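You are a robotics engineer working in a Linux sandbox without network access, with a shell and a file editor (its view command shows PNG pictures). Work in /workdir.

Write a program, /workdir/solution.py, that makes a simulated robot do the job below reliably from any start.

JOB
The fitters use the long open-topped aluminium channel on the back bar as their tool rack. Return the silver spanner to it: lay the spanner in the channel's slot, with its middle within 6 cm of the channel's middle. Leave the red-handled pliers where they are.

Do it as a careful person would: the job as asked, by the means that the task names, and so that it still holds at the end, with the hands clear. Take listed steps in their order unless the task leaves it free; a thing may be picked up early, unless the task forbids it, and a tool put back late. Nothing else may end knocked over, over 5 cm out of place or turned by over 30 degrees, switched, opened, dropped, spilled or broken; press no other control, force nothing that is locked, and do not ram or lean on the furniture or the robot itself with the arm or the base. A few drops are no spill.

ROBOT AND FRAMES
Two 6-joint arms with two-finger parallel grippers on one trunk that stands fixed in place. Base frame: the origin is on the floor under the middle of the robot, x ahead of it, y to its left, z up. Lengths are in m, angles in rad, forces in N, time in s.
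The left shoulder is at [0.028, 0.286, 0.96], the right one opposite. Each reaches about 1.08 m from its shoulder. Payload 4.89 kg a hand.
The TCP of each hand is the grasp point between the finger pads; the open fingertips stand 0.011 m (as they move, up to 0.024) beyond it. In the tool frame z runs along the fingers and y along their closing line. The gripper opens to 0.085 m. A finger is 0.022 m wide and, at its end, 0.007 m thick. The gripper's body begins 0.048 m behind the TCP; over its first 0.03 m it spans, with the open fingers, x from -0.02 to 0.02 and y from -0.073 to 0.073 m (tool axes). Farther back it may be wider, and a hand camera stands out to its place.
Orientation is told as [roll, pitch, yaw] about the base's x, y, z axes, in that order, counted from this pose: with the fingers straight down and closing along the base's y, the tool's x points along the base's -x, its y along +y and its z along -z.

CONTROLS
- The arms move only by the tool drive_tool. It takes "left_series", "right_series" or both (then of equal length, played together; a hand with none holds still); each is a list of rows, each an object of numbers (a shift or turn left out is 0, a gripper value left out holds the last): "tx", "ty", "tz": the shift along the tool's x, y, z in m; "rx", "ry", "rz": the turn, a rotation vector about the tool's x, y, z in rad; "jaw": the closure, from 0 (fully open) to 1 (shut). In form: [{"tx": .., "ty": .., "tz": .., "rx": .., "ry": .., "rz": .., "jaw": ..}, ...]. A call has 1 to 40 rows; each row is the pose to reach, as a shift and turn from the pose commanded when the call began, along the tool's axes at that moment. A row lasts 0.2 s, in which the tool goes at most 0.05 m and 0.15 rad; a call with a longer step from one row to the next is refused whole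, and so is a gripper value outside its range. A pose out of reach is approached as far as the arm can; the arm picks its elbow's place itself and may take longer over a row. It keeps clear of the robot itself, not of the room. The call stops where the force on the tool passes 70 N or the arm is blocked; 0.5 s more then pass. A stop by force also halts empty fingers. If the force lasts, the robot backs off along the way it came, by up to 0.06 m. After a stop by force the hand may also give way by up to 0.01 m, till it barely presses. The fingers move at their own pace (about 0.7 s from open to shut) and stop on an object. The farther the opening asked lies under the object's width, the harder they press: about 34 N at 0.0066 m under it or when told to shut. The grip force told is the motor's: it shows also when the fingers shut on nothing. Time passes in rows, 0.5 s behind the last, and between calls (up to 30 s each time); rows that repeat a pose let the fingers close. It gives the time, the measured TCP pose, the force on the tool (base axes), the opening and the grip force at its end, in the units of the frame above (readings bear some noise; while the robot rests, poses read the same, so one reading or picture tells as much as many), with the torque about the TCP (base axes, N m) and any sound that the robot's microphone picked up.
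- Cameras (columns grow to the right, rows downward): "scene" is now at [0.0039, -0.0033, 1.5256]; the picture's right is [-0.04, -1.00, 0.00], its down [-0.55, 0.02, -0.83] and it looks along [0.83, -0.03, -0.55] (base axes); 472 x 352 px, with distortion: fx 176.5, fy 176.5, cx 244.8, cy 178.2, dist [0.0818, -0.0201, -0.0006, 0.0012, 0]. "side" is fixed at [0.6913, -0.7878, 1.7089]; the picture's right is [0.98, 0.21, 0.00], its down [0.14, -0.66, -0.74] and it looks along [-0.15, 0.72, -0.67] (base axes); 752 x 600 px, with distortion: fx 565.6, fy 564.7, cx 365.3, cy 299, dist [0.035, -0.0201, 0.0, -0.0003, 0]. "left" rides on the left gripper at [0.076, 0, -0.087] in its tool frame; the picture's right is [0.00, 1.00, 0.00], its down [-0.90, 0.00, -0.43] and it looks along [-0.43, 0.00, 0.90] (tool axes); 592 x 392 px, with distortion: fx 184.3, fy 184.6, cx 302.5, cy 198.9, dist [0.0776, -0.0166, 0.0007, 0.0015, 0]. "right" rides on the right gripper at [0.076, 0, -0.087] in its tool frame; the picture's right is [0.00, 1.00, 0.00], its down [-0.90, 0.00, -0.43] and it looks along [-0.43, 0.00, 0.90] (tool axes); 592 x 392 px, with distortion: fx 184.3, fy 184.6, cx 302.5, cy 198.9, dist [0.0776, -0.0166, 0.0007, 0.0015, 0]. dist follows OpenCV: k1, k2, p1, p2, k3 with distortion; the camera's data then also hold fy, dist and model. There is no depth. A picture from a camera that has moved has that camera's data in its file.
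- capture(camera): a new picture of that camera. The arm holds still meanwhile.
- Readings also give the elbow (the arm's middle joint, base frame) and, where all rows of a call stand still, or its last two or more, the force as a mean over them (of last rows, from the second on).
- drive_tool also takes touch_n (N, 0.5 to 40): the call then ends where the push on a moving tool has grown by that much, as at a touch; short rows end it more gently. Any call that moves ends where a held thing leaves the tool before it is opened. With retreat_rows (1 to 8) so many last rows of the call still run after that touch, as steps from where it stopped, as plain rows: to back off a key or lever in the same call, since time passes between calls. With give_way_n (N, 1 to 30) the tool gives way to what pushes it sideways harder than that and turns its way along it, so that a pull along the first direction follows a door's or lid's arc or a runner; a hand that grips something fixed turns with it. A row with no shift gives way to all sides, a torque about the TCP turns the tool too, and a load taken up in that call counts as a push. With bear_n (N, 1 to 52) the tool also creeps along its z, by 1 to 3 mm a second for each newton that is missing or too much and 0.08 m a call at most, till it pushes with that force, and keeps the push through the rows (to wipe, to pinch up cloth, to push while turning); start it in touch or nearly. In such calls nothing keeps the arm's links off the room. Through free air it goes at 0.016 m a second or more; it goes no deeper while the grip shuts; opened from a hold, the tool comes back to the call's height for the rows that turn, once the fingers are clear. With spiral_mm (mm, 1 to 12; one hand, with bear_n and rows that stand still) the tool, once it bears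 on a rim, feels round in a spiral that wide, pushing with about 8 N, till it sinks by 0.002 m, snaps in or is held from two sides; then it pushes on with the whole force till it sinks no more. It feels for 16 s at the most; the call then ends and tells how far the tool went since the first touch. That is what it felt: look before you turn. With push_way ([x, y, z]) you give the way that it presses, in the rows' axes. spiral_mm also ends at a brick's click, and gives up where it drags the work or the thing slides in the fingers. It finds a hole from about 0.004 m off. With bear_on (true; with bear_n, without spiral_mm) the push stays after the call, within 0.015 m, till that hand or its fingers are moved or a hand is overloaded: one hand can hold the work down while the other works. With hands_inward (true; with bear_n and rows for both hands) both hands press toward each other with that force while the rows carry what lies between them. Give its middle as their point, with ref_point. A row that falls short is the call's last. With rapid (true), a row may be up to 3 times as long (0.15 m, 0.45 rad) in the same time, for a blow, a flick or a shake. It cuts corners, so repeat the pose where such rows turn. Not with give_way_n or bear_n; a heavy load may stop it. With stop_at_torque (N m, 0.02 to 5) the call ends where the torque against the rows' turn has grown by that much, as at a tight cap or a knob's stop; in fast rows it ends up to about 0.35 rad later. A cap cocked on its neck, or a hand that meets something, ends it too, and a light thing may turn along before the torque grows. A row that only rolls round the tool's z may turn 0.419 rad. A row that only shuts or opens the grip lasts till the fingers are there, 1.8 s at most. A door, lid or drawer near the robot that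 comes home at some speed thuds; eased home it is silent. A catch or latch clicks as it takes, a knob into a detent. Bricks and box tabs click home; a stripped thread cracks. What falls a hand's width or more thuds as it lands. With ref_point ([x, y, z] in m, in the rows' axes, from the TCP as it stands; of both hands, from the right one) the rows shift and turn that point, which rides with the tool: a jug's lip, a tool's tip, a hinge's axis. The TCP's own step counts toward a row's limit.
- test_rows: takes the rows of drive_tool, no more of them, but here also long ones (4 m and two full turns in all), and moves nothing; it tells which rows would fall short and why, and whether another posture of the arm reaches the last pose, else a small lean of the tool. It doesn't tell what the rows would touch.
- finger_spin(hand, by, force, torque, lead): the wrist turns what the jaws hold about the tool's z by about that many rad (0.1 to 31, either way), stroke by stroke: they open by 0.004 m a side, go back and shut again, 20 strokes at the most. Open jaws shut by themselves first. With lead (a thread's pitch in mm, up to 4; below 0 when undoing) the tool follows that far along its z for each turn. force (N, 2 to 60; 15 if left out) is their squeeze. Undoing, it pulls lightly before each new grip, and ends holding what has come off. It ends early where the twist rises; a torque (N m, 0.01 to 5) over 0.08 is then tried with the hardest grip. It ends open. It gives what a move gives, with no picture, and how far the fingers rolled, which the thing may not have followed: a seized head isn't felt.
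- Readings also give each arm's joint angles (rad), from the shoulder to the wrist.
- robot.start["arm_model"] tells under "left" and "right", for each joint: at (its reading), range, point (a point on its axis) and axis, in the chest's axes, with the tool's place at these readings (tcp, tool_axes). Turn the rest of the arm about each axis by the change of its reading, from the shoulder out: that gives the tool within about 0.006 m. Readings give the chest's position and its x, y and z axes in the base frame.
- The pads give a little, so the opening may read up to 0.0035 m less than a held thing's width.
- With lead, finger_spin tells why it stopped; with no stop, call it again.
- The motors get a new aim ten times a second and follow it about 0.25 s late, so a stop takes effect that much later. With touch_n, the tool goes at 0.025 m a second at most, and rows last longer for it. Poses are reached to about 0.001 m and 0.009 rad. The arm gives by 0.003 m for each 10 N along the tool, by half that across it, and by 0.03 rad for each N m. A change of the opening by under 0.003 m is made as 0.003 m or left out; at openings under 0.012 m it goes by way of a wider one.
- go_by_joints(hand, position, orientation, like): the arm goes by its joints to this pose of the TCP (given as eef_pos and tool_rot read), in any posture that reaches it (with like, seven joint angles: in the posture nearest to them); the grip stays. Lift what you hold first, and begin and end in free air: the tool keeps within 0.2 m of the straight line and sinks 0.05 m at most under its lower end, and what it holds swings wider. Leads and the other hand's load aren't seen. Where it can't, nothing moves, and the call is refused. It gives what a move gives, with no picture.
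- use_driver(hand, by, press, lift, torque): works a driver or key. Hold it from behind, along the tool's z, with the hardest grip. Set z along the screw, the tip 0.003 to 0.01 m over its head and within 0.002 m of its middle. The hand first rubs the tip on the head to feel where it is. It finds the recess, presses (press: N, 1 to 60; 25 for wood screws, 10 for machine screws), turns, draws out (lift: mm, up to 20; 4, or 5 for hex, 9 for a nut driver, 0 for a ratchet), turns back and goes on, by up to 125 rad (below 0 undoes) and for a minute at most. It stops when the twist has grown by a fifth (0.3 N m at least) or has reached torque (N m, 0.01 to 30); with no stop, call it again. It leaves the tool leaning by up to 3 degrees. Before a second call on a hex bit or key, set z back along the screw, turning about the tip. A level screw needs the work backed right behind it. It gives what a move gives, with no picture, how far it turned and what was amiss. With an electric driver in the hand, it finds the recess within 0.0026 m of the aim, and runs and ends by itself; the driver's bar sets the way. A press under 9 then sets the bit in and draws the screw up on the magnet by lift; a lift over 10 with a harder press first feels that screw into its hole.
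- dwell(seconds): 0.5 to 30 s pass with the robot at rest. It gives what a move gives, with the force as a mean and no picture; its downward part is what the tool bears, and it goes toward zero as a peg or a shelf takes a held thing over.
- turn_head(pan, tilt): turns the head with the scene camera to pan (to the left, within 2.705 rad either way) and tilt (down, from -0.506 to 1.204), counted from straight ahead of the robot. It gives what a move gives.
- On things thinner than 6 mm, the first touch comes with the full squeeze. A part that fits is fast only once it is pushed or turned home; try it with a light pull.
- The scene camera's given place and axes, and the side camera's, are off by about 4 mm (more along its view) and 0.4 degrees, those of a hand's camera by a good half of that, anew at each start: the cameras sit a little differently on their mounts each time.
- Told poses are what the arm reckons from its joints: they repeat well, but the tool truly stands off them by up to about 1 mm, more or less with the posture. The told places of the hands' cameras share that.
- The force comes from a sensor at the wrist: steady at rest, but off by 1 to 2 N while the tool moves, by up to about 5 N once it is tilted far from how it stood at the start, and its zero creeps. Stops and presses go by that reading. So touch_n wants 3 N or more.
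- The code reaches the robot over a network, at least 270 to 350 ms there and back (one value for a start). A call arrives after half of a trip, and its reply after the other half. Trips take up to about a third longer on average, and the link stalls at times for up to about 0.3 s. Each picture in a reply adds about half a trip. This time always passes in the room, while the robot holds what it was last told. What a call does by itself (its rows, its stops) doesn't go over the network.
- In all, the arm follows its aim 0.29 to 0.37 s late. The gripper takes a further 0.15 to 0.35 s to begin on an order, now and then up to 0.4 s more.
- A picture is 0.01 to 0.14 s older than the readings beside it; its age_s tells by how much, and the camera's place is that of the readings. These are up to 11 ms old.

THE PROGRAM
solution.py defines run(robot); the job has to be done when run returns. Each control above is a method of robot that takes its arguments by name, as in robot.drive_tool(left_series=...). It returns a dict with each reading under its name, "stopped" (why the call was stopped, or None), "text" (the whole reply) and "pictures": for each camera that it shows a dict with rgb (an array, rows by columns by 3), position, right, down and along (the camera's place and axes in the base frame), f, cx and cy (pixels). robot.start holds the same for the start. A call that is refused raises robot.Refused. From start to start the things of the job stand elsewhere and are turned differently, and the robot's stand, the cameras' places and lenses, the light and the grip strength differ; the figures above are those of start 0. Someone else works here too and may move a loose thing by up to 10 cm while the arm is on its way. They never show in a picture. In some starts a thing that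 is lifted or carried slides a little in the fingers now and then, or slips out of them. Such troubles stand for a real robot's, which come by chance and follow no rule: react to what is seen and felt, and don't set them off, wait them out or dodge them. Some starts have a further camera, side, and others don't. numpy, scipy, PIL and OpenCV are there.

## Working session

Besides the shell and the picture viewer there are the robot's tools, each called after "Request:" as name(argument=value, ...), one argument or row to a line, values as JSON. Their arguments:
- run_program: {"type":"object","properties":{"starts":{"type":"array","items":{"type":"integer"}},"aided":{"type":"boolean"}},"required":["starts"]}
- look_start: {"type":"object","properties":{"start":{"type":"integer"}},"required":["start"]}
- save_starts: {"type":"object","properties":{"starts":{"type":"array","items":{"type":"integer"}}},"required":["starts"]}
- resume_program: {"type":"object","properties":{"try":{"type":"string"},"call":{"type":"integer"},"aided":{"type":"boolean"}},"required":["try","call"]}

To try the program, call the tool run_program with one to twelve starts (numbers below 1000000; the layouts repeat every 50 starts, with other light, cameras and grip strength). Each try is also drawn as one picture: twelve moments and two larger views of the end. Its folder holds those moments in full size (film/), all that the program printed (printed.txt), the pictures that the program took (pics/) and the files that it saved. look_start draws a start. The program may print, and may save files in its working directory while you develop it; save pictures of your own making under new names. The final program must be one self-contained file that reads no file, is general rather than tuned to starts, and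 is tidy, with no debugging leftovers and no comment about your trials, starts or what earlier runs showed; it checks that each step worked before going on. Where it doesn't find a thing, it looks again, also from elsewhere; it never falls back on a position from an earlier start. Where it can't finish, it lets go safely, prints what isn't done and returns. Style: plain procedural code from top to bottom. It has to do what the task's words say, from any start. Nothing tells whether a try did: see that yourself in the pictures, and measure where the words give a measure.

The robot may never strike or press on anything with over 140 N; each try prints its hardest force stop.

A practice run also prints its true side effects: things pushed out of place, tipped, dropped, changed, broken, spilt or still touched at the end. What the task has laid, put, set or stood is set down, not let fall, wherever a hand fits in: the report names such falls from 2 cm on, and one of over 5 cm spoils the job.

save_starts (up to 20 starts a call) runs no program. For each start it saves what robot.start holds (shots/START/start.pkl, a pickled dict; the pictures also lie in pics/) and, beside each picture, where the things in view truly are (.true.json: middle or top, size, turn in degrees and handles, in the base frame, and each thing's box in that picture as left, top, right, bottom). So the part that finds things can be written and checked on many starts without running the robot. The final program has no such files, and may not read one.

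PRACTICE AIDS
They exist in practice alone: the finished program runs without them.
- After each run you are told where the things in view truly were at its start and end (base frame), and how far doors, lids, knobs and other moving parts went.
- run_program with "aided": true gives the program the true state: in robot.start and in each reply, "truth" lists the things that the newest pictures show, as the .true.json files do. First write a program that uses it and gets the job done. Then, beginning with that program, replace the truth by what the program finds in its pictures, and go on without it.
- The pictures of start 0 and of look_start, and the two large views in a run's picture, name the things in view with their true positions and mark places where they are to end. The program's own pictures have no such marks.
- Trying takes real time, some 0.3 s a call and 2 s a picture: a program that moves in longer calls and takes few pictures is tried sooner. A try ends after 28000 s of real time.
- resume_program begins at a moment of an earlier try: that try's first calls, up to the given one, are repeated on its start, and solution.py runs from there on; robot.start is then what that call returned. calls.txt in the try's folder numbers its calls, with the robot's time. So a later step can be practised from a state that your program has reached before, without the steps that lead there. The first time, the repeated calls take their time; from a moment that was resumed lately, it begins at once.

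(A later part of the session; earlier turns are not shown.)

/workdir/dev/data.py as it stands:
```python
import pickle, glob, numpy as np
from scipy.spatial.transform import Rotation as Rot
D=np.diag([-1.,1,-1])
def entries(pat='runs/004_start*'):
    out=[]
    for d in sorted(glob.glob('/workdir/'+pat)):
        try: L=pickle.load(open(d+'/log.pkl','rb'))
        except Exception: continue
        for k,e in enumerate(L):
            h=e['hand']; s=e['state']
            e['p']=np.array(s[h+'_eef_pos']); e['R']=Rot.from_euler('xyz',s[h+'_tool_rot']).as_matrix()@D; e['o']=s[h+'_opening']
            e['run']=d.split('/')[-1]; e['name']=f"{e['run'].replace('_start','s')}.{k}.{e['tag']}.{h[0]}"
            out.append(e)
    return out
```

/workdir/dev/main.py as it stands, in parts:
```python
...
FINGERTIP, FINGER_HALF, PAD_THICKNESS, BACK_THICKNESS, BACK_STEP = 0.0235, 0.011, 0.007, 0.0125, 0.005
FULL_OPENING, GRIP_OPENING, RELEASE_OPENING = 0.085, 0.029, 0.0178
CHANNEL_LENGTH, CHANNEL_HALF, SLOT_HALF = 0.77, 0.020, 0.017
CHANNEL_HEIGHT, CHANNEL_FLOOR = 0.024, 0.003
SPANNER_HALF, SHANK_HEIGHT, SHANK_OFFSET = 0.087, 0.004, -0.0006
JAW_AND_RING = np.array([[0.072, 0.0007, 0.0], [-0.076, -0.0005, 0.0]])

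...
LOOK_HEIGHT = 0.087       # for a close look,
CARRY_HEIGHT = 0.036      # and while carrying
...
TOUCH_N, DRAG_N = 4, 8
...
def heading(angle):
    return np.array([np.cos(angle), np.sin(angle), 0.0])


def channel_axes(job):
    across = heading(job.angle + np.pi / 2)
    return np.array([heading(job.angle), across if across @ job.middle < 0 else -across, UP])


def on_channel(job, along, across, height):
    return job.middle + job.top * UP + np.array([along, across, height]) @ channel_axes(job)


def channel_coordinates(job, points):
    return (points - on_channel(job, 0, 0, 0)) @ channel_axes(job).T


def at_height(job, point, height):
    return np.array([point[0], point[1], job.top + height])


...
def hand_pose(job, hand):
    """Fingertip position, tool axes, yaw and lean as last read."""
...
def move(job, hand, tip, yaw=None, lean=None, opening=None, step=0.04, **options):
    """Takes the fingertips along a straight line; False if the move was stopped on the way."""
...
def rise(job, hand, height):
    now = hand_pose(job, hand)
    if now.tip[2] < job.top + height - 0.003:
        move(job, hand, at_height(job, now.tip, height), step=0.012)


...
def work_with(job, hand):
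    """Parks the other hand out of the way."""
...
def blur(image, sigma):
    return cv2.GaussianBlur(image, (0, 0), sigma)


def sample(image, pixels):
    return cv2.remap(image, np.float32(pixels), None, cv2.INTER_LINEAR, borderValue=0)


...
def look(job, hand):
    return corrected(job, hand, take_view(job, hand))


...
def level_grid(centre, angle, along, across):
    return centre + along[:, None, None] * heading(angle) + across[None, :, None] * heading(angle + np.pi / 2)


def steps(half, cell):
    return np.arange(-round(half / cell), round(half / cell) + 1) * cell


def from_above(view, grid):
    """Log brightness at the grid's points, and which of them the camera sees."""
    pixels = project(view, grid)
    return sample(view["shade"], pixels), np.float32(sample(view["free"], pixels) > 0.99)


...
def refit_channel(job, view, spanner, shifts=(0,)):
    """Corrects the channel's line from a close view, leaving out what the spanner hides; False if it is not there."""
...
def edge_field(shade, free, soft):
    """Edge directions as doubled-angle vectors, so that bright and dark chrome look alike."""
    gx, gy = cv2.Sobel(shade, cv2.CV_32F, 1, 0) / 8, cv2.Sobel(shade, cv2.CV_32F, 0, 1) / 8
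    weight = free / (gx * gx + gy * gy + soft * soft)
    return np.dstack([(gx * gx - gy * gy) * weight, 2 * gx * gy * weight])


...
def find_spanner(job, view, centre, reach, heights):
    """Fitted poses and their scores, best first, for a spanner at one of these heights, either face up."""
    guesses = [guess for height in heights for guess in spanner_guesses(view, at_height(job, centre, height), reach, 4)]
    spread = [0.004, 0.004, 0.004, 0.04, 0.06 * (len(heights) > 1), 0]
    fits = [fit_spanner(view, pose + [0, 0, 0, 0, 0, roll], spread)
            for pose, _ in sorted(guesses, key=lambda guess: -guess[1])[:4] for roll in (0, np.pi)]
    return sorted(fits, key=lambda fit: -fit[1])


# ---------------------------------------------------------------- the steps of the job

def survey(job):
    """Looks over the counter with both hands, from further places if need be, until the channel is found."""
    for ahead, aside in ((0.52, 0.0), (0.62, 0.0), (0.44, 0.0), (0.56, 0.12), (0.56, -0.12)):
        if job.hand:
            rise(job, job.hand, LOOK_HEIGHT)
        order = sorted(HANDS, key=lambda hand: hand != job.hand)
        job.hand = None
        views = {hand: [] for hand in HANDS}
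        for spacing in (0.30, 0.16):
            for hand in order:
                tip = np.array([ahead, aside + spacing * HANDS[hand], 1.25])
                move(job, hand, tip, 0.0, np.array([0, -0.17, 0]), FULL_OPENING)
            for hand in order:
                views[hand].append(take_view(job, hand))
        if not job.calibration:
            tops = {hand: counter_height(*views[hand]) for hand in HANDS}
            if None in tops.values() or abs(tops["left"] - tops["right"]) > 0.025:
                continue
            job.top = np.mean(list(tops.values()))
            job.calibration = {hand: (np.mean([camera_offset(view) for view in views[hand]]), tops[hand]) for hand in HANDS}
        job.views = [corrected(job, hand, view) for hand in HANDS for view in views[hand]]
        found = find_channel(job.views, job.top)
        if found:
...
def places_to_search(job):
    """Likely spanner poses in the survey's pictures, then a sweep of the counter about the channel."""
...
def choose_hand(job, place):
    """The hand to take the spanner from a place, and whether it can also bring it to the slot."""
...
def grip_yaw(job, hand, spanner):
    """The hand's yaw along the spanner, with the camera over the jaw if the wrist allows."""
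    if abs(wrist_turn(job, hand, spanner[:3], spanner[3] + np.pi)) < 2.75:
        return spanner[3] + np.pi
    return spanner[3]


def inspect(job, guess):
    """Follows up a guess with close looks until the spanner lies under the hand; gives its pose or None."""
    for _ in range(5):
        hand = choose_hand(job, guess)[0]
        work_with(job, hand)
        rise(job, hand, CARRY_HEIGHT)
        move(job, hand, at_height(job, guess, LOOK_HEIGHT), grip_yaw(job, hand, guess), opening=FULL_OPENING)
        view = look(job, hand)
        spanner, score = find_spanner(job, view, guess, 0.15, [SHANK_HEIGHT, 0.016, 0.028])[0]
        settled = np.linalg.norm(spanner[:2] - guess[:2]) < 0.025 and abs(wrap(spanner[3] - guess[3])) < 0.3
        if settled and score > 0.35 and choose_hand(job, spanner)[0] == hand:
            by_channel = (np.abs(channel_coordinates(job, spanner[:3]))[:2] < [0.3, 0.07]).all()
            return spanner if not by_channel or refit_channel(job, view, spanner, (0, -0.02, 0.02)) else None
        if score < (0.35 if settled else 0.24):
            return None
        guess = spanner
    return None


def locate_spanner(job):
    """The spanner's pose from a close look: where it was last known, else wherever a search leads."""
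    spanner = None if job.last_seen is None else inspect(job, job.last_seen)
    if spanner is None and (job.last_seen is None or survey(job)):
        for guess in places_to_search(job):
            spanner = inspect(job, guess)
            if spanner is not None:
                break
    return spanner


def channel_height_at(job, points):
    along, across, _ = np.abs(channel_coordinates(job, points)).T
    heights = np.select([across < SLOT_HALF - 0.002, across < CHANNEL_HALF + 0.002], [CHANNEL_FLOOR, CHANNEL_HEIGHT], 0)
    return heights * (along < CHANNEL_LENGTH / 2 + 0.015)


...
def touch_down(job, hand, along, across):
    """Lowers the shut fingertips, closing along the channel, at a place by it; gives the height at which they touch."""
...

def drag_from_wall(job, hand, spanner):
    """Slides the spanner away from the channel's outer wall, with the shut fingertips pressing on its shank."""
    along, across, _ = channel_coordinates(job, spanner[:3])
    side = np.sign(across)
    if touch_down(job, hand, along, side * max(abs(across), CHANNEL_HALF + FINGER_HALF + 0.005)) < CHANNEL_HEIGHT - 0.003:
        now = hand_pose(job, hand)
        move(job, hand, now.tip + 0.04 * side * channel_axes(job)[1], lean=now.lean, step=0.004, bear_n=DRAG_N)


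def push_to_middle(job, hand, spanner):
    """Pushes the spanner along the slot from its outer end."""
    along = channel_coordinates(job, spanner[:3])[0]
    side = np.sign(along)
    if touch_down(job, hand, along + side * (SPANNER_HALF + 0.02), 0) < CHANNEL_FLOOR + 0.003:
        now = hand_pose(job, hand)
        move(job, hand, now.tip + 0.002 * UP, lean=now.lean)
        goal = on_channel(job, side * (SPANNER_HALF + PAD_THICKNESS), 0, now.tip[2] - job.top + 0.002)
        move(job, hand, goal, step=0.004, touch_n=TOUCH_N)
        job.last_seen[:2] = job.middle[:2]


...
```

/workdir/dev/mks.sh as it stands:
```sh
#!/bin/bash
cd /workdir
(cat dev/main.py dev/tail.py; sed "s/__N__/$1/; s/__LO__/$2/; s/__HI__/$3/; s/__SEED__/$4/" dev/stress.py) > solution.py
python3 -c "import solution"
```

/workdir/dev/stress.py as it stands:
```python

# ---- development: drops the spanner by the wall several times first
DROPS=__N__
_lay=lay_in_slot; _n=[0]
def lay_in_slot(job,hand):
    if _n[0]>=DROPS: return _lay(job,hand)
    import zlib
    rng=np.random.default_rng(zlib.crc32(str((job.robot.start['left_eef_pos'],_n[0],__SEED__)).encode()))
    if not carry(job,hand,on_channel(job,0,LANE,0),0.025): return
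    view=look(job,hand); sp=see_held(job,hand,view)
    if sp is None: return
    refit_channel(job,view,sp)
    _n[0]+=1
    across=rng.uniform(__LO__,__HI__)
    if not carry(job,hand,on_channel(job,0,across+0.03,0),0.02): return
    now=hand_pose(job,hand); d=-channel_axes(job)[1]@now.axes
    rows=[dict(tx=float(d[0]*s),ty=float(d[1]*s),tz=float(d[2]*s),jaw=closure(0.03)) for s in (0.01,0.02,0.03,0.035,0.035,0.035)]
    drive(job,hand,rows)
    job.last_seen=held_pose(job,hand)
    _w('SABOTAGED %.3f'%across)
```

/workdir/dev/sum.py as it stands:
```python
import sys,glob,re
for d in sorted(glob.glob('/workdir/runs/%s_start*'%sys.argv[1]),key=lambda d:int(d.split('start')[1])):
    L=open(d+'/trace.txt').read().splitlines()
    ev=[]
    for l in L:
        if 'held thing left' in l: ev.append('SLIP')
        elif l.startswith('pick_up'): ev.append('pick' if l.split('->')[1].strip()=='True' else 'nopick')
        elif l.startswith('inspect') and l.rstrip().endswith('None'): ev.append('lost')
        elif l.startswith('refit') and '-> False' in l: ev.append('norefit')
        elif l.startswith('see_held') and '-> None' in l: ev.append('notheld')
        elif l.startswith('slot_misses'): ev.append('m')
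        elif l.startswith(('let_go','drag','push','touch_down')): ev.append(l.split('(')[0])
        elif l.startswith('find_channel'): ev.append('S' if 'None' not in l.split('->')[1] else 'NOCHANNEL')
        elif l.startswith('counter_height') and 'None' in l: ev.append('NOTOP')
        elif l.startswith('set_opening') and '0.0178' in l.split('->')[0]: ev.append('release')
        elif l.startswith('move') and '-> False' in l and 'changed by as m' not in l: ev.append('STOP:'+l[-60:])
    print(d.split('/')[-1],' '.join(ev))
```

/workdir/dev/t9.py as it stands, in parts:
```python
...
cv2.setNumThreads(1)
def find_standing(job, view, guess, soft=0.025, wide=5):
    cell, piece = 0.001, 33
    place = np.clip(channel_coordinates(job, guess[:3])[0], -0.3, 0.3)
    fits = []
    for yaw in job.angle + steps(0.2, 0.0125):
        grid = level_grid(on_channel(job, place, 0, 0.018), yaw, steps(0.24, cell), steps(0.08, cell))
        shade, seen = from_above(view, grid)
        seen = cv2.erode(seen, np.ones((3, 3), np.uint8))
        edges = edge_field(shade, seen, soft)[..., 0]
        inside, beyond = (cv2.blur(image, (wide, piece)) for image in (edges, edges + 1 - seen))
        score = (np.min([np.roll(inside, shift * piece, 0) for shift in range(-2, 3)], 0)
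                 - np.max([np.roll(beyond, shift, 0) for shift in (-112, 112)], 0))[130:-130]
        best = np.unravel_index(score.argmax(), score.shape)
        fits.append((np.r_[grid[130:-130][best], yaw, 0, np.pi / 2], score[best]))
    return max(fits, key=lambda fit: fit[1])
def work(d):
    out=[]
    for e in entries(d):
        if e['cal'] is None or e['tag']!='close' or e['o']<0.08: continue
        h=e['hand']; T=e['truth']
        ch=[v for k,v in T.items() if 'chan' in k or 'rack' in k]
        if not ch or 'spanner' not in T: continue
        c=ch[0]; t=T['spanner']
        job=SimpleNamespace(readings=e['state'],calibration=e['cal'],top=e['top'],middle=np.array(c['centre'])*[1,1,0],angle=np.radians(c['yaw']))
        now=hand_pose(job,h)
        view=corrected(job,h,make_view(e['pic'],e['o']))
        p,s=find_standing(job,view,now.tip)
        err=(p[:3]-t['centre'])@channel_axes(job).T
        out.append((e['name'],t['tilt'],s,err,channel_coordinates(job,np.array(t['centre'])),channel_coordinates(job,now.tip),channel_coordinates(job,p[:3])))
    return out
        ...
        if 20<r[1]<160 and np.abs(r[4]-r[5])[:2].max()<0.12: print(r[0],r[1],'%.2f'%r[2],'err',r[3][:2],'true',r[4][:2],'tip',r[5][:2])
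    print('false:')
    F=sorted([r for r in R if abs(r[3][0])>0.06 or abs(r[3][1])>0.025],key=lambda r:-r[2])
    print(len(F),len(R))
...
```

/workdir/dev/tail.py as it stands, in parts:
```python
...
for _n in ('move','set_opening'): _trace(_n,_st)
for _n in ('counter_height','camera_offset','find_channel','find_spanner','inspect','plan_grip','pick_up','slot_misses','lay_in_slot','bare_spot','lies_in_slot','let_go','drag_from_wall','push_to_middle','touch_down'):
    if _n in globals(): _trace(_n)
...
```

```bash
cd /workdir; sed -i "s/angle=np.radians(c\['yaw'\])/angle=np.radians(c['yaw']+90)/; /print(\[ (k,v)/d" dev/t9.py; time python3 dev/t9.py '008_*' '010_*' '011_*'
```

```text
standing:
008s14.14.close.l 90 0.54 err [0.056 0.02 ] true [-0.003 -0.004] tip [-0.001 -0.008]
008s14.19.close.r 90 0.59 err [-0.004 -0.003] true [-0.003 -0.004] tip [-0.064 -0.046]
008s14.23.close.r 90 0.68 err [-0.019 -0.012] true [-0.003 -0.004] tip [0.    0.022]
008s14.24.close.r 90 0.49 err [-0.003 -0.   ] true [-0.003 -0.004] tip [ 0.002 -0.008]
008s14.25.close.r 90 0.53 err [-0.042  0.022] true [-0.003 -0.004] tip [ 0.015 -0.009]
008s14.27.close.r 90 0.50 err [-0.023  0.022] true [-0.003 -0.004] tip [ 0.023 -0.008]
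010s4.8.close.l 90 0.54 err [ 0.056 -0.015] true [0.001 0.033] tip [0.002 0.001]
010s4.16.close.r 90 0.62 err [ 0.015 -0.015] true [0.001 0.033] tip [0.004 0.002]
010s4.17.close.r 90 0.53 err [-0.009 -0.003] true [0.001 0.033] tip [0.001 0.02 ]
011s1.52.close.r 58 0.51 err [-0.003 -0.047] true [0.    0.029] tip [0.004 0.008]
011s1.57.close.r 58 0.57 err [-0.006 -0.046] true [0.    0.029] tip [-0.001  0.034]
011s1.59.close.r 58 0.61 err [ 0.011 -0.001] true [0.    0.029] tip [0.003 0.021]
011s1.61.close.r 58 0.54 err [ 0.112 -0.045] true [0.    0.029] tip [0.021 0.025]
011s1.66.close.r 58 0.65 err [ 0.065 -0.045] true [0.    0.029] tip [0.003 0.05 ]
011s12.15.close.r 126 0.51 err [ 0.003 -0.   ] true [0.001 0.03 ] tip [0.003 0.013]
011s12.16.close.r 126 0.51 err [-0.    -0.004] true [0.001 0.03 ] tip [0.003 0.027]
011s12.17.close.r 126 0.49 err [ 0.004 -0.007] true [0.001 0.03 ] tip [-0.004  0.031]
011s12.18.close.r 126 0.52 err [ 0.084 -0.045] true [0.001 0.03 ] tip [0.002 0.033]
011s12.19.close.r 126 0.55 err [-0.05  -0.046] true [0.001 0.03 ] tip [-0.004  0.033]
011s12.24.close.r 126 0.51 err [-0.044 -0.046] true [0.001 0.03 ] tip [0.001 0.034]
011s12.26.close.r 126 0.53 err [ 0.01  -0.007] true [0.001 0.03 ] tip [0.003 0.025]
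011s12.33.close.r 126 0.53 err [ 0.005 -0.007] true [0.001 0.03 ] tip [0.004 0.053]
011s16.23.close.r 90 0.49 err [ 0.084 -0.063] true [0.008 0.046] tip [0.005 0.015]
011s16.28.close.r 90 0.52 err [ 0.105 -0.062] true [0.008 0.046] tip [0.017 0.044]
011s16.30.close.r 90 0.57 err [-0.092 -0.062] true [0.008 0.046] tip [0.006 0.023]
011s16.38.close.r 90 0.51 err [ 0.013 -0.062] true [0.008 0.046] tip [0.011 0.051]
false:
291 391
011s16.33.close.r 90 0.71 err [-0.275 -0.063] true [0.008 0.046] tip [-0.174  0.025] found [-0.267 -0.017]
011s9.12.close.r 1 0.67 err [-0.088 -0.055] true [0.    0.038] tip [0.001 0.039] found [-0.088 -0.017]
011s9.52.close.r 1 0.66 err [-0.09  -0.073] true [-0.     0.056] tip [-0.001  0.019] found [-0.091 -0.018]
011s9.13.close.r 1 0.66 err [-0.09  -0.095] true [-0.     0.078] tip [0.001 0.039] found [-0.09  -0.017]
011s9.22.close.r 1 0.66 err [-0.098 -0.061] true [-0.001  0.044] tip [-0.001  0.021] found [-0.099 -0.017]
011s1.66.close.r 58 0.65 err [ 0.065 -0.045] true [0.    0.029] tip [0.003 0.05 ] found [ 0.065 -0.015]
011s9.47.close.r 1 0.64 err [-0.089 -0.068] true [-0.001  0.051] tip [-0.001  0.02 ] found [-0.09  -0.018]
011s9.42.close.r 1 0.64 err [-0.097 -0.063] true [-0.002  0.046] tip [-0.001  0.017] found [-0.098 -0.017]
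011s1.12.close.r 1 0.63 err [ 0.071 -0.065] true [0.003 0.049] tip [0.002 0.049] found [ 0.074 -0.015]
011s16.32.close.r 90 0.63 err [ 0.278 -0.06 ] true [0.008 0.046] tip [0.366 0.023] found [ 0.285 -0.013]
011s9.23.close.r 1 0.63 err [-0.092 -0.1  ] true [-0.001  0.083] tip [-0.001  0.045] found [-0.094 -0.017]
011s15.17.close.l 1 0.62 err [-0.034 -0.063] true [-0.001  0.047] tip [-0.003  0.047] found [-0.035 -0.016]
011s12.27.close.r 126 0.62 err [ 0.126 -0.045] true [0.001 0.03 ] tip [0.182 0.028] found [ 0.127 -0.015]
011s9.34.close.r 1 0.62 err [-0.101 -0.063] true [0.001 0.045] tip [0.002 0.045] found [-0.099 -0.017]
011s16.9.close.r 1 0.62 err [ 0.06  -0.066] true [0.007 0.051] tip [0.004 0.053] found [ 0.067 -0.015]
real	1m1.495s
user	1m32.391s
sys	0m13.478s
```

```bash
cd /workdir; python3 - <<'EOF'
s=open('dev/t9.py').read()
a=s.index('def find_standing'); b=s.index('def work')
new='''def find_standing(job, view, guess, soft=0.04, dbg=None):
    along, across = steps(0.26, 0.001), steps(0.08, 0.001)
    place = np.clip(channel_coordinates(job, guess[:3])[0], -0.3, 0.3)
    grid = level_grid(on_channel(job, place, 0, 0.018), job.angle, along, across)
    shade, seen = from_above(view, grid)
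    seen = cv2.erode(seen, np.ones((3, 3), np.uint8))
    edges = cv2.blur(np.clip(edge_field(shade, seen, soft)[..., 0], 0, None), (3, 9))
    channel = np.percentile(edges + 1 - seen, 20, axis=0, keepdims=True) 
    edges = np.clip(edges - cv2.dilate(np.float32(channel), np.ones((1, 3), np.uint8)), 0, None)
    if dbg is not None: dbg.append(np.hstack([shade/3-0.9,edges]))
    fits = []
    for turn in steps(0.2, 0.01):
        line = np.dstack(np.meshgrid(np.arange(len(across)), np.arange(len(along)))) + np.outer(along * turn / 0.001, [1, 0])[:, None]
        pieces = cv2.blur(sample(edges, line), (3, 33))
        parts = np.array([np.roll(pieces, shift, 0) for shift in range(-66, 67, 33)])
        score = (parts.mean(0) + parts.min(0))[130:-130] / 2
        i, j = np.unravel_index(score.argmax(), score.shape)
        fits.append((np.r_[grid[130 + i, j] + along[130 + i] * turn * heading(job.angle + np.pi / 2), job.angle + turn, 0, np.pi / 2], score[i, j]))
    return max(fits, key=lambda fit: fit[1])
'''
open('dev/t9.py','w').write(s[:a]+new+s[b:])
EOF
time python3 dev/t9.py '008_*' '010_*' '011_*'
```

```text
standing:
008s14.14.close.l 90 0.47 err [-0.014 -0.   ] true [-0.003 -0.004] tip [-0.001 -0.008]
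008s14.19.close.r 90 0.68 err [-0.    -0.003] true [-0.003 -0.004] tip [-0.064 -0.046]
008s14.23.close.r 90 0.67 err [0.003 0.004] true [-0.003 -0.004] tip [0.    0.022]
008s14.24.close.r 90 0.62 err [-0.002  0.001] true [-0.003 -0.004] tip [ 0.002 -0.008]
008s14.25.close.r 90 0.53 err [-0.004 -0.001] true [-0.003 -0.004] tip [ 0.015 -0.009]
008s14.27.close.r 90 0.52 err [-0.005 -0.001] true [-0.003 -0.004] tip [ 0.023 -0.008]
010s4.8.close.l 90 0.62 err [ 0.004 -0.002] true [0.001 0.033] tip [0.002 0.001]
010s4.16.close.r 90 0.63 err [-0.003 -0.001] true [0.001 0.033] tip [0.004 0.002]
010s4.17.close.r 90 0.63 err [-0.009 -0.002] true [0.001 0.033] tip [0.001 0.02 ]
011s1.52.close.r 58 0.51 err [-0.005 -0.004] true [0.    0.029] tip [0.004 0.008]
011s1.57.close.r 58 0.39 err [-0.003 -0.003] true [0.    0.029] tip [-0.001  0.034]
011s1.59.close.r 58 0.52 err [ 0.005 -0.001] true [0.    0.029] tip [0.003 0.021]
011s1.61.close.r 58 0.48 err [-0.003 -0.004] true [0.    0.029] tip [0.021 0.025]
011s1.66.close.r 58 0.29 err [0.012 0.001] true [0.    0.029] tip [0.003 0.05 ]
011s12.15.close.r 126 0.59 err [ 0.002 -0.001] true [0.001 0.03 ] tip [0.003 0.013]
011s12.16.close.r 126 0.56 err [-0.009 -0.002] true [0.001 0.03 ] tip [0.003 0.027]
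011s12.17.close.r 126 0.57 err [-0.    -0.001] true [0.001 0.03 ] tip [-0.004  0.031]
011s12.18.close.r 126 0.56 err [-0.008 -0.002] true [0.001 0.03 ] tip [0.002 0.033]
011s12.19.close.r 126 0.54 err [-0.002 -0.001] true [0.001 0.03 ] tip [-0.004  0.033]
011s12.24.close.r 126 0.51 err [-0.001 -0.001] true [0.001 0.03 ] tip [0.001 0.034]
011s12.26.close.r 126 0.57 err [-0.002 -0.001] true [0.001 0.03 ] tip [0.003 0.025]
011s12.33.close.r 126 0.49 err [-0.001 -0.001] true [0.001 0.03 ] tip [0.004 0.053]
011s16.23.close.r 90 0.57 err [-0.    -0.001] true [0.008 0.046] tip [0.005 0.015]
011s16.28.close.r 90 0.56 err [ 0.    -0.001] true [0.008 0.046] tip [0.017 0.044]
011s16.30.close.r 90 0.60 err [ 0.002 -0.   ] true [0.008 0.046] tip [0.006 0.023]
011s16.38.close.r 90 0.55 err [-0.001 -0.001] true [0.008 0.046] tip [0.011 0.051]
false:
135 391
008s11.4.close.l 1 0.89 err [-0.136 -0.15 ] true [0.368 0.153] tip [0.368 0.153] found [0.232 0.003]
010s4.22.close.r 90 0.89 err [-0.284 -0.018] true [0.001 0.033] tip [-0.327 -0.023] found [-0.283  0.015]
010s11.4.close.l 1 0.88 err [-0.133 -0.176] true [0.368 0.153] tip [0.368 0.153] found [ 0.235 -0.022]
010s4.15.close.r 90 0.88 err [-0.301 -0.018] true [0.001 0.033] tip [-0.339 -0.025] found [-0.3    0.015]
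011s16.35.close.r 90 0.88 err [-0.306 -0.064] true [0.008 0.046] tip [-0.353  0.023] found [-0.298 -0.018]
008s14.31.close.r 90 0.88 err [-0.296  0.021] true [-0.003 -0.004] tip [-0.335 -0.026] found [-0.299  0.017]
010s4.21.close.r 90 0.87 err [-0.306 -0.052] true [0.001 0.033] tip [-0.359  0.019] found [-0.305 -0.019]
011s12.31.close.r 126 0.87 err [-0.294 -0.012] true [0.001 0.03 ] tip [-0.327 -0.025] found [-0.293  0.018]
011s11.4.close.l 1 0.87 err [-0.135 -0.15 ] true [0.368 0.153] tip [0.368 0.154] found [0.233 0.003]
011s12.25.close.l 126 0.86 err [ 0.236 -0.01 ] true [0.001 0.03 ] tip [ 0.301 -0.033] found [0.237 0.02 ]
011s16.34.close.r 90 0.86 err [-0.264 -0.033] true [0.008 0.046] tip [-0.305 -0.021] found [-0.256  0.013]
011s57.5.close.r 1 0.85 err [-0.095 -0.167] true [0.396 0.146] tip [0.397 0.144] found [ 0.301 -0.021]
011s1.62.close.r 58 0.85 err [ 0.3   -0.041] true [0.    0.029] tip [0.363 0.024] found [ 0.3   -0.012]
011s16.36.close.r 90 0.85 err [-0.295 -0.028] true [0.008 0.046] tip [-0.332 -0.027] found [-0.287  0.018]
011s16.32.close.r 90 0.84 err [ 0.3   -0.058] true [0.008 0.046] tip [0.366 0.023] found [ 0.308 -0.012]
real	0m35.996s
user	1m2.181s
sys	0m1.374s
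```

```bash
cd /workdir; python3 - <<'EOF'
s=open('dev/t9.py').read()
s=s.replace("    seen = cv2.erode(seen, np.ones((3, 3), np.uint8))\n","    seen = cv2.erode(seen, np.ones((3, 3), np.uint8)) * (np.abs(place + along[:, None]) < CHANNEL_LENGTH / 2 - 0.03)\n")
s=s.replace("    print('false:')","    print('false:')\n    print(np.percentile([r[2] for r in R if abs(r[3][0])>0.06 or abs(r[3][1])>0.025],[50,75,90,95,99]))")
s=s.replace("F[:15]","F[:25]")
open('dev/t9.py','w').write(s)
EOF
time python3 dev/t9.py '006_*' '008_*' '009_*' '010_*' '011_*' | sed -n '/false/,$p'
```

```text
false:
[0.054 0.113 0.186 0.275 0.495]
199 494
008s15.11.close.l 179 0.61 err [0.034 0.042] true [ 0.001 -0.062] tip [-0.003 -0.023] found [ 0.035 -0.02 ]
011s9.24.close.r 1 0.53 err [ 0.046 -0.065] true [-0.001  0.083] tip [-0.001  0.083] found [0.045 0.018]
006s10.7.close.r 1 0.49 err [ 0.109 -0.118] true [0.075 0.135] tip [0.071 0.136] found [0.184 0.017]
009s60.4.close.r 1 0.40 err [ 0.077 -0.162] true [0.124 0.177] tip [0.12  0.178] found [0.201 0.016]
011s16.31.close.r 90 0.40 err [ 0.223 -0.023] true [0.008 0.046] tip [0.186 0.024] found [0.231 0.023]
011s6.49.close.r 1 0.35 err [ 0.045 -0.064] true [0.006 0.083] tip [0.002 0.083] found [0.051 0.019]
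008s10.4.close.r 1 0.31 err [ 0.079 -0.161] true [0.124 0.177] tip [0.124 0.181] found [0.203 0.017]
009s53.14.close.r 1 0.28 err [ 0.054 -0.084] true [-0.002  0.099] tip [-0.001  0.098] found [0.052 0.016]
008s10.8.close.r 1 0.28 err [ 0.103 -0.13 ] true [0.074 0.148] tip [0.07  0.147] found [0.178 0.018]
006s10.6.close.r 1 0.28 err [ 0.127 -0.119] true [0.075 0.135] tip [0.121 0.179] found [0.201 0.016]
009s53.23.close.r 1 0.28 err [ 0.072 -0.069] true [0.001 0.084] tip [0.002 0.083] found [0.073 0.015]
009s53.26.close.r 1 0.27 err [ 0.07  -0.065] true [0.003 0.08 ] tip [0.002 0.082] found [0.073 0.016]
006s10.4.close.r 1 0.26 err [ 0.078 -0.161] true [0.124 0.177] tip [0.124 0.181] found [0.202 0.016]
011s16.29.close.r 90 0.26 err [ 0.077 -0.022] true [0.008 0.046] tip [ 0.158 -0.018] found [0.084 0.024]
011s1.60.close.r 58 0.25 err [ 0.241 -0.05 ] true [0.    0.029] tip [0.183 0.022] found [ 0.241 -0.021]
011s1.63.close.r 58 0.23 err [-0.279 -0.065] true [0.    0.029] tip [-0.177  0.018] found [-0.278 -0.036]
010s4.13.close.r 90 0.22 err [-0.286 -0.057] true [0.001 0.033] tip [-0.28 -0.05] found [-0.285 -0.024]
011s16.33.close.r 90 0.21 err [-0.293 -0.078] true [0.008 0.046] tip [-0.174  0.025] found [-0.285 -0.032]
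011s12.29.close.r 126 0.21 err [-0.291 -0.063] true [0.001 0.03 ] tip [-0.179  0.022] found [-0.29  -0.033]
008s14.29.close.r 90 0.19 err [-0.288 -0.029] true [-0.003 -0.004] tip [-0.179  0.022] found [-0.29  -0.033]
010s4.20.close.r 90 0.18 err [-0.291 -0.067] true [0.001 0.033] tip [-0.18   0.019] found [-0.29  -0.034]
006s5.7.close.l 1 0.18 err [ 0.004 -0.108] true [0.292 0.121] tip [0.291 0.123] found [0.295 0.013]
010s8.4.close.r 1 0.18 err [-0.146 -0.034] true [0.316 0.104] tip [0.315 0.104] found [0.17 0.07]
006s8.4.close.r 1 0.17 err [-0.146 -0.032] true [0.316 0.104] tip [0.317 0.105] found [0.17  0.072]
009s50.8.close.l 1 0.16 err [ 0.067 -0.063] true [0.139 0.092] tip [0.143 0.092] found [0.206 0.029]
real	0m29.362s
user	0m48.586s
sys	0m2.923s
```

```bash
cd /workdir; cp dev/main.py dev/main_v2.py; python3 - <<'EOF'
s=open('dev/main.py').read()
def rep(a,b):
    global s
    assert s.count(a)==1,(s.count(a),a)
    s=s.replace(a,b)

rep('''    return sorted(fits, key=lambda fit: -fit[1])


# ---------------------------------------------------------------- the steps of the job
''','''    return sorted(fits, key=lambda fit: -fit[1])


def find_standing(job, view, place):
    """Pose and score of a spanner on its edge by the channel: a thin bar that, unlike the walls, has two ends."""
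    cell, piece, border = 0.001, 33, 130
    along, across = steps(0.26, cell), steps(0.08, cell)
    grid = level_grid(on_channel(job, place, 0, STANDING_HEIGHT), job.angle, along, across)
    shade, seen = from_above(view, grid)
    seen = cv2.erode(seen, np.ones((3, 3), np.uint8)) * (np.abs(place + along[:, None]) < CHANNEL_LENGTH / 2 - 0.03)
    edges = cv2.blur(np.clip(edge_field(shade, seen, 0.04)[..., 0], 0, None), (3, 9))
    walls = np.float32(np.percentile(edges + 1 - seen, 20, axis=0, keepdims=True))
    edges = np.clip(edges - cv2.dilate(walls, np.ones((1, 3), np.uint8)), 0, None)
    columns, rows = np.meshgrid(np.arange(len(across)), np.arange(len(along)))
    fits = []
    for turn in steps(0.2, 0.01):
        pieces = cv2.blur(sample(edges, np.dstack([columns + turn * along[:, None] / cell, rows])), (3, piece))
        parts = np.array([np.roll(pieces, index * piece, 0)[border:-border] for index in range(-2, 3)])
        score = (parts.mean(0) + parts.min(0)) / 2
        i, j = np.unravel_index(score.argmax(), score.shape)
        middle = grid[border + i, j] + turn * along[border + i] * heading(job.angle + np.pi / 2)
        fits.append((np.r_[middle, job.angle + turn, 0, np.pi / 2], score[i, j]))
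    return max(fits, key=lambda fit: fit[1])


# ---------------------------------------------------------------- the steps of the job
''')
rep("SPANNER_HALF, SHANK_HEIGHT, SHANK_OFFSET = 0.087, 0.004, -0.0006\n","SPANNER_HALF, SHANK_HEIGHT, SHANK_OFFSET, STANDING_HEIGHT = 0.087, 0.004, -0.0006, 0.018\n")

a=s.index('def locate_spanner'); b=s.index('def channel_height_at')
s=s[:a]+s[b:]
a=s.index('def drag_from_wall'); b=s.index('def push_to_middle')
s=s[:a]+'''def drag_sideways(job, hand, spanner):
    """Draws the shank away from the channel's wall under the shut fingertips; False if they do not feel it."""
    along, across, _ = channel_coordinates(job, spanner[:3])
    if abs(across) < CHANNEL_HALF:
        start, way, floor = 0.004, -0.008, CHANNEL_FLOOR
    else:
        start, way, floor = max(abs(across), CHANNEL_HALF + FINGER_HALF + 0.005), 0.04, 0
    if not 0.002 < touch_down(job, hand, along, np.sign(across) * start) - floor < CHANNEL_HEIGHT - 0.003:
        return False
    now = hand_pose(job, hand)
    move(job, hand, now.tip + np.sign(across) * way * channel_axes(job)[1], lean=now.lean, step=0.004, bear_n=DRAG_N)
    return True


def tip_over(job):
    """Looks along the channel for the spanner standing on its edge, and draws it flat; False if it is not there."""
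    last = channel_coordinates(job, job.last_seen[:3])[0]
    for place in np.clip(last + np.array([0, 0.1, -0.1]), -0.25, 0.25):
        guess = np.r_[on_channel(job, place, 0.02, STANDING_HEIGHT), job.angle, 0, np.pi / 2]
        hand, view = look_over(job, guess)
        if refit_channel(job, view, guess, (0, -0.02, 0.02)):
            spanner, score = find_standing(job, view, place)
            if score > 0.3 and drag_sideways(job, hand, spanner):
                job.last_seen = spanner
                return True
    return False


def locate_spanner(job):
    """The spanner's pose from a close look: where it was last known, else wherever a search leads."""
    if job.last_seen is not None:
        for attempt in range(4):
            spanner = inspect(job, job.last_seen)
            if spanner is not None:
                return spanner
            if attempt == 3 or not tip_over(job):
                break
        if not survey(job):
            return None
    for guess in places_to_search(job):
        spanner = inspect(job, guess)
        if spanner is not None:
            return spanner
    return None


'''+s[b:]
rep('''def inspect(job, guess):
    """Follows up a guess with close looks until the spanner lies under the hand; gives its pose or None."""
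    for _ in range(5):
        hand = choose_hand(job, guess)[0]
        work_with(job, hand)
        rise(job, hand, CARRY_HEIGHT)
        move(job, hand, at_height(job, guess, LOOK_HEIGHT), grip_yaw(job, hand, guess), opening=FULL_OPENING)
        view = look(job, hand)
''','''def look_over(job, guess):
    """Brings the better placed hand over a guessed pose; gives that hand and its view."""
    hand = choose_hand(job, guess)[0]
    work_with(job, hand)
    rise(job, hand, CARRY_HEIGHT)
    move(job, hand, at_height(job, guess, LOOK_HEIGHT), grip_yaw(job, hand, guess), opening=FULL_OPENING)
    return hand, look(job, hand)


def inspect(job, guess):
    """Follows up a guess with close looks until the spanner lies under the hand; gives its pose or None."""
    for _ in range(5):
        hand, view = look_over(job, guess)
''')
rep("                drag_from_wall(job, hand, spanner)","                drag_sideways(job, hand, spanner)")
open('dev/main.py','w').write(s)
t=open('dev/tail.py').read()
t=t.replace("'drag_from_wall'","'drag_sideways','tip_over','find_standing'")
open('dev/tail.py','w').write(t)
t=open('dev/sum.py').read()
t=t.replace("('let_go','drag','push','touch_down')): ev.append(l.split('(')[0])","('let_go','drag','push','tip_over')): ev.append(l.split('(')[0]+('!' if '-> False' in l else ''))")
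open('dev/sum.py','w').write(t)
EOF
grep -h "^touch_down" runs/011_start*/trace.txt | awk '{print $NF}' | sort | tr '\n' ' '; dev/mks.sh 7 0.012 0.032 1; grep -n "PIC 52\|PIC 51" runs/011_start1/trace.txt; grep -n capture runs/011_start1/calls.txt | sed -n '50,54p'
```

```text
0.0051 0.0054 0.0055 0.0057 0.0059 0.0059 0.0060 0.0060 0.0060 0.0061 0.0061 0.0061 0.0061 0.0061 0.0061 0.0062 0.0062 0.0062 0.0063 0.0063 0.0063 0.0063 0.0063 0.0063 0.0063 0.0063 0.0063 0.0064 0.0064 0.0097 251:PIC 51 right TRUE [0.576, -0.172, 1.069] -81.0 tilt 1
257:PIC 52 right TRUE [0.646, -0.164, 1.042] -82.0 tilt 58
151:151 314.9 s capture
154:154 319.9 s capture
158:158 325.5 s capture
162:162 332.1 s capture
165:165 342.1 s capture
```

Request:
run_program(
  starts=[1,12,16,4],
  aided=true,
)

```text
start 1: the program ran to its end; ended at 458 s after 233 calls; force stops 0; side effects: none; picture: runs/012_start1/film.png
truly, at the start (base frame, m): spanner middle [0.54, -0.059, 1.034], turned -68.0 degrees; aluminium channel middle [0.675, -0.16, 1.042], turned 8.0 degrees; pliers middle [0.518, -0.349, 1.038], turned 90.0 degrees
truly, at the end (base frame, m): spanner middle [0.675, -0.159, 1.037], turned -81.0 degrees; aluminium channel middle [0.676, -0.16, 1.042], turned 8.0 degrees; pliers middle [0.518, -0.349, 1.038], turned 90.0 degrees; face mask middle [0.692, 0.363, 1.031], its own corners [[0.611, 0.302, 1.031], [0.783, 0.326, 1.031], [0.774, 0.42, 1.031], [0.602, 0.395, 1.032]], 100% lying open
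Done: the spanner lies in the slot, 0.0 cm from the channel's middle.
pics 78 picks 10 slips 2 cpu 78

start 12: the program ran to its end; ended at 503 s after 243 calls; force stops 0; side effects: none; picture: runs/012_start12/film.png
truly, at the start (base frame, m): spanner middle [0.533, 0.138, 1.034], turned 111.0 degrees; aluminium channel middle [0.725, -0.16, 1.042], turned 8.0 degrees; pliers middle [0.568, -0.349, 1.038], turned 90.0 degrees
truly, at the end (base frame, m): spanner middle [0.726, -0.161, 1.037], turned 99.0 degrees; aluminium channel middle [0.726, -0.16, 1.042], turned 8.0 degrees; pliers middle [0.568, -0.349, 1.038], turned 90.0 degrees; face mask middle [0.742, 0.363, 1.031], its own corners [[0.661, 0.302, 1.031], [0.833, 0.326, 1.031], [0.824, 0.42, 1.031], [0.652, 0.395, 1.032]], 100% lying open
Done: the spanner lies in the slot, 0.4 cm from the channel's middle.
pics 79 picks 9 slips 0 cpu 83

start 16: the program ran to its end; ended at 355 s after 186 calls; force stops 0; side effects: none; picture: runs/012_start16/film.png
truly, at the start (base frame, m): spanner middle [0.545, 0.171, 1.034], turned -71.0 degrees; aluminium channel middle [0.675, -0.16, 1.042], turned 8.0 degrees; pliers middle [0.518, -0.349, 1.038], turned 90.0 degrees
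truly, at the end (base frame, m): spanner middle [0.675, -0.154, 1.037], turned -83.0 degrees; aluminium channel middle [0.676, -0.16, 1.042], turned 8.0 degrees; pliers middle [0.518, -0.349, 1.038], turned 90.0 degrees; face mask middle [0.692, 0.363, 1.031], its own corners [[0.611, 0.302, 1.031], [0.783, 0.326, 1.031], [0.774, 0.42, 1.031], [0.602, 0.395, 1.032]], 100% lying open
Done: the spanner lies in the slot, 0.2 cm from the channel's middle.
pics 62 picks 8 slips 0 cpu 59

start 4: the program ran to its end; ended at 531 s after 267 calls; force stops 0; side effects: none; picture: runs/012_start4/film.png
truly, at the start (base frame, m): spanner middle [0.52, 0.311, 1.034], turned -86.0 degrees; aluminium channel middle [0.675, -0.06, 1.042], turned 8.0 degrees; face mask middle [0.692, 0.463, 1.031], its own corners [[0.611, 0.402, 1.031], [0.783, 0.426, 1.031], [0.774, 0.52, 1.031], [0.602, 0.495, 1.032]], 100% lying open; pliers middle [0.518, -0.249, 1.038], turned 90.0 degrees
truly, at the end (base frame, m): spanner middle [0.676, -0.059, 1.037], turned -83.0 degrees; aluminium channel middle [0.676, -0.06, 1.042], turned 8.0 degrees; pliers middle [0.518, -0.249, 1.038], turned 90.0 degrees; face mask middle [0.692, 0.463, 1.031], its own corners [[0.611, 0.402, 1.031], [0.783, 0.426, 1.031], [0.774, 0.52, 1.031], [0.602, 0.495, 1.032]], 100% lying open
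Done: the spanner lies in the slot, 0.2 cm from the channel's middle.
pics 87 picks 11 slips 1 cpu 81
```

```bash
cd /workdir; python3 dev/sum.py 012; grep -h -A8 "^find_standing" runs/012_start*/trace.txt | cut -c1-260
```

```text
012_start1 S pick pick drag_sideways pick S SLIP nopick pick drag_sideways pick S pick drag_sideways pick drag_sideways S pick SLIP pick m m release S
012_start4 S pick drag_sideways pick drag_sideways S pick drag_sideways pick drag_sideways S pick drag_sideways pick SLIP nopick S pick pick norefit m let_go pick norefit m let_go pick m m m release S S
012_start12 S pick drag_sideways pick lost drag_sideways tip_over drag_sideways S nopick pick drag_sideways pick S pick lost drag_sideways tip_over drag_sideways pick drag_sideways S pick drag_sideways pick m m release S
012_start16 S pick pick pick drag_sideways S pick pick pick drag_sideways S pick drag_sideways pick m m m release S
find_standing(0.0003) -> ([ 0.6936 -0.1616  1.0481  1.7388  0.      1.5708], 0.6023) 
move(right, [ 0.6877 -0.1625  1.1171], 0.1480) -> True | t 112.4 tip [ 0.688  -0.1627  1.1183] open 0.0 F [0.6, 0.0, -0.4] 
move(right, [ 0.6877 -0.1625  1.0761], 0.1480) -> True | t 113.9 tip [ 0.6876 -0.1617  1.0757] open 0.0 F [-0.1, 0.3, 0.0] 
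move(right, [ 0.6876 -0.1617  1.0301]) -> False | t 117.2 tip [ 0.6876 -0.1619  1.0489] open 0.0 F [0.1, 0.3, 1.1] stopped in row 12 (right hand): the force on the tool changed by as much as
touch_down(right, 0.0003, 0.0360) -> 0.0188 
move(right, [ 0.6481 -0.1678  1.0489]) -> True | t 120.2 tip [ 0.6489 -0.1674  1.0305] open 0.0 F [3.7, 0.8, 4.8] 
drag_sideways(right, [ 0.6936 -0.1616  1.0481  1.7388  0.      1.5708]) -> True 
tip_over() -> True 
move(right, [ 0.6489 -0.1674  1.0661]) -> True | t 121.8 tip [ 0.6483 -0.1685  1.0639] open 0.0 F [0.5, 0.4, -0.5] 
--
find_standing(-0.0001) -> ([ 0.697  -0.1556  1.0485  1.7193  0.      1.5708], 0.6036) 
move(right, [ 0.6871 -0.1571  1.1175], 0.1485) -> True | t 303.9 tip [ 0.6864 -0.1567  1.1174] open 0.0 F [0.3, 1.0, -0.3] 
move(right, [ 0.6871 -0.1571  1.0765], 0.1485) -> True | t 305.5 tip [ 0.6875 -0.1576  1.0766] open 0.0 F [0.2, 0.5, -0.2] 
move(right, [ 0.6875 -0.1576  1.0305]) -> False | t 308.8 tip [ 0.6878 -0.1576  1.049 ] open 0.0 F [0.1, 0.7, 0.5] stopped in row 12 (right hand): the force on the tool changed by as much as
touch_down(right, 0.0059, 0.0360) -> 0.0185 
move(right, [ 0.6482 -0.1635  1.049 ]) -> True | t 312.0 tip [ 0.6474 -0.1635  1.0313] open 0.0 F [1.0, 0.3, -0.1] 
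drag_sideways(right, [ 0.697  -0.1556  1.0485  1.7193  0.      1.5708]) -> True 
tip_over() -> True 
move(right, [ 0.6474 -0.1635  1.0665]) -> True | t 313.6 tip [ 0.6476 -0.1633  1.066 ] open 0.0 F [0.6, 0.4, -0.8] 
```

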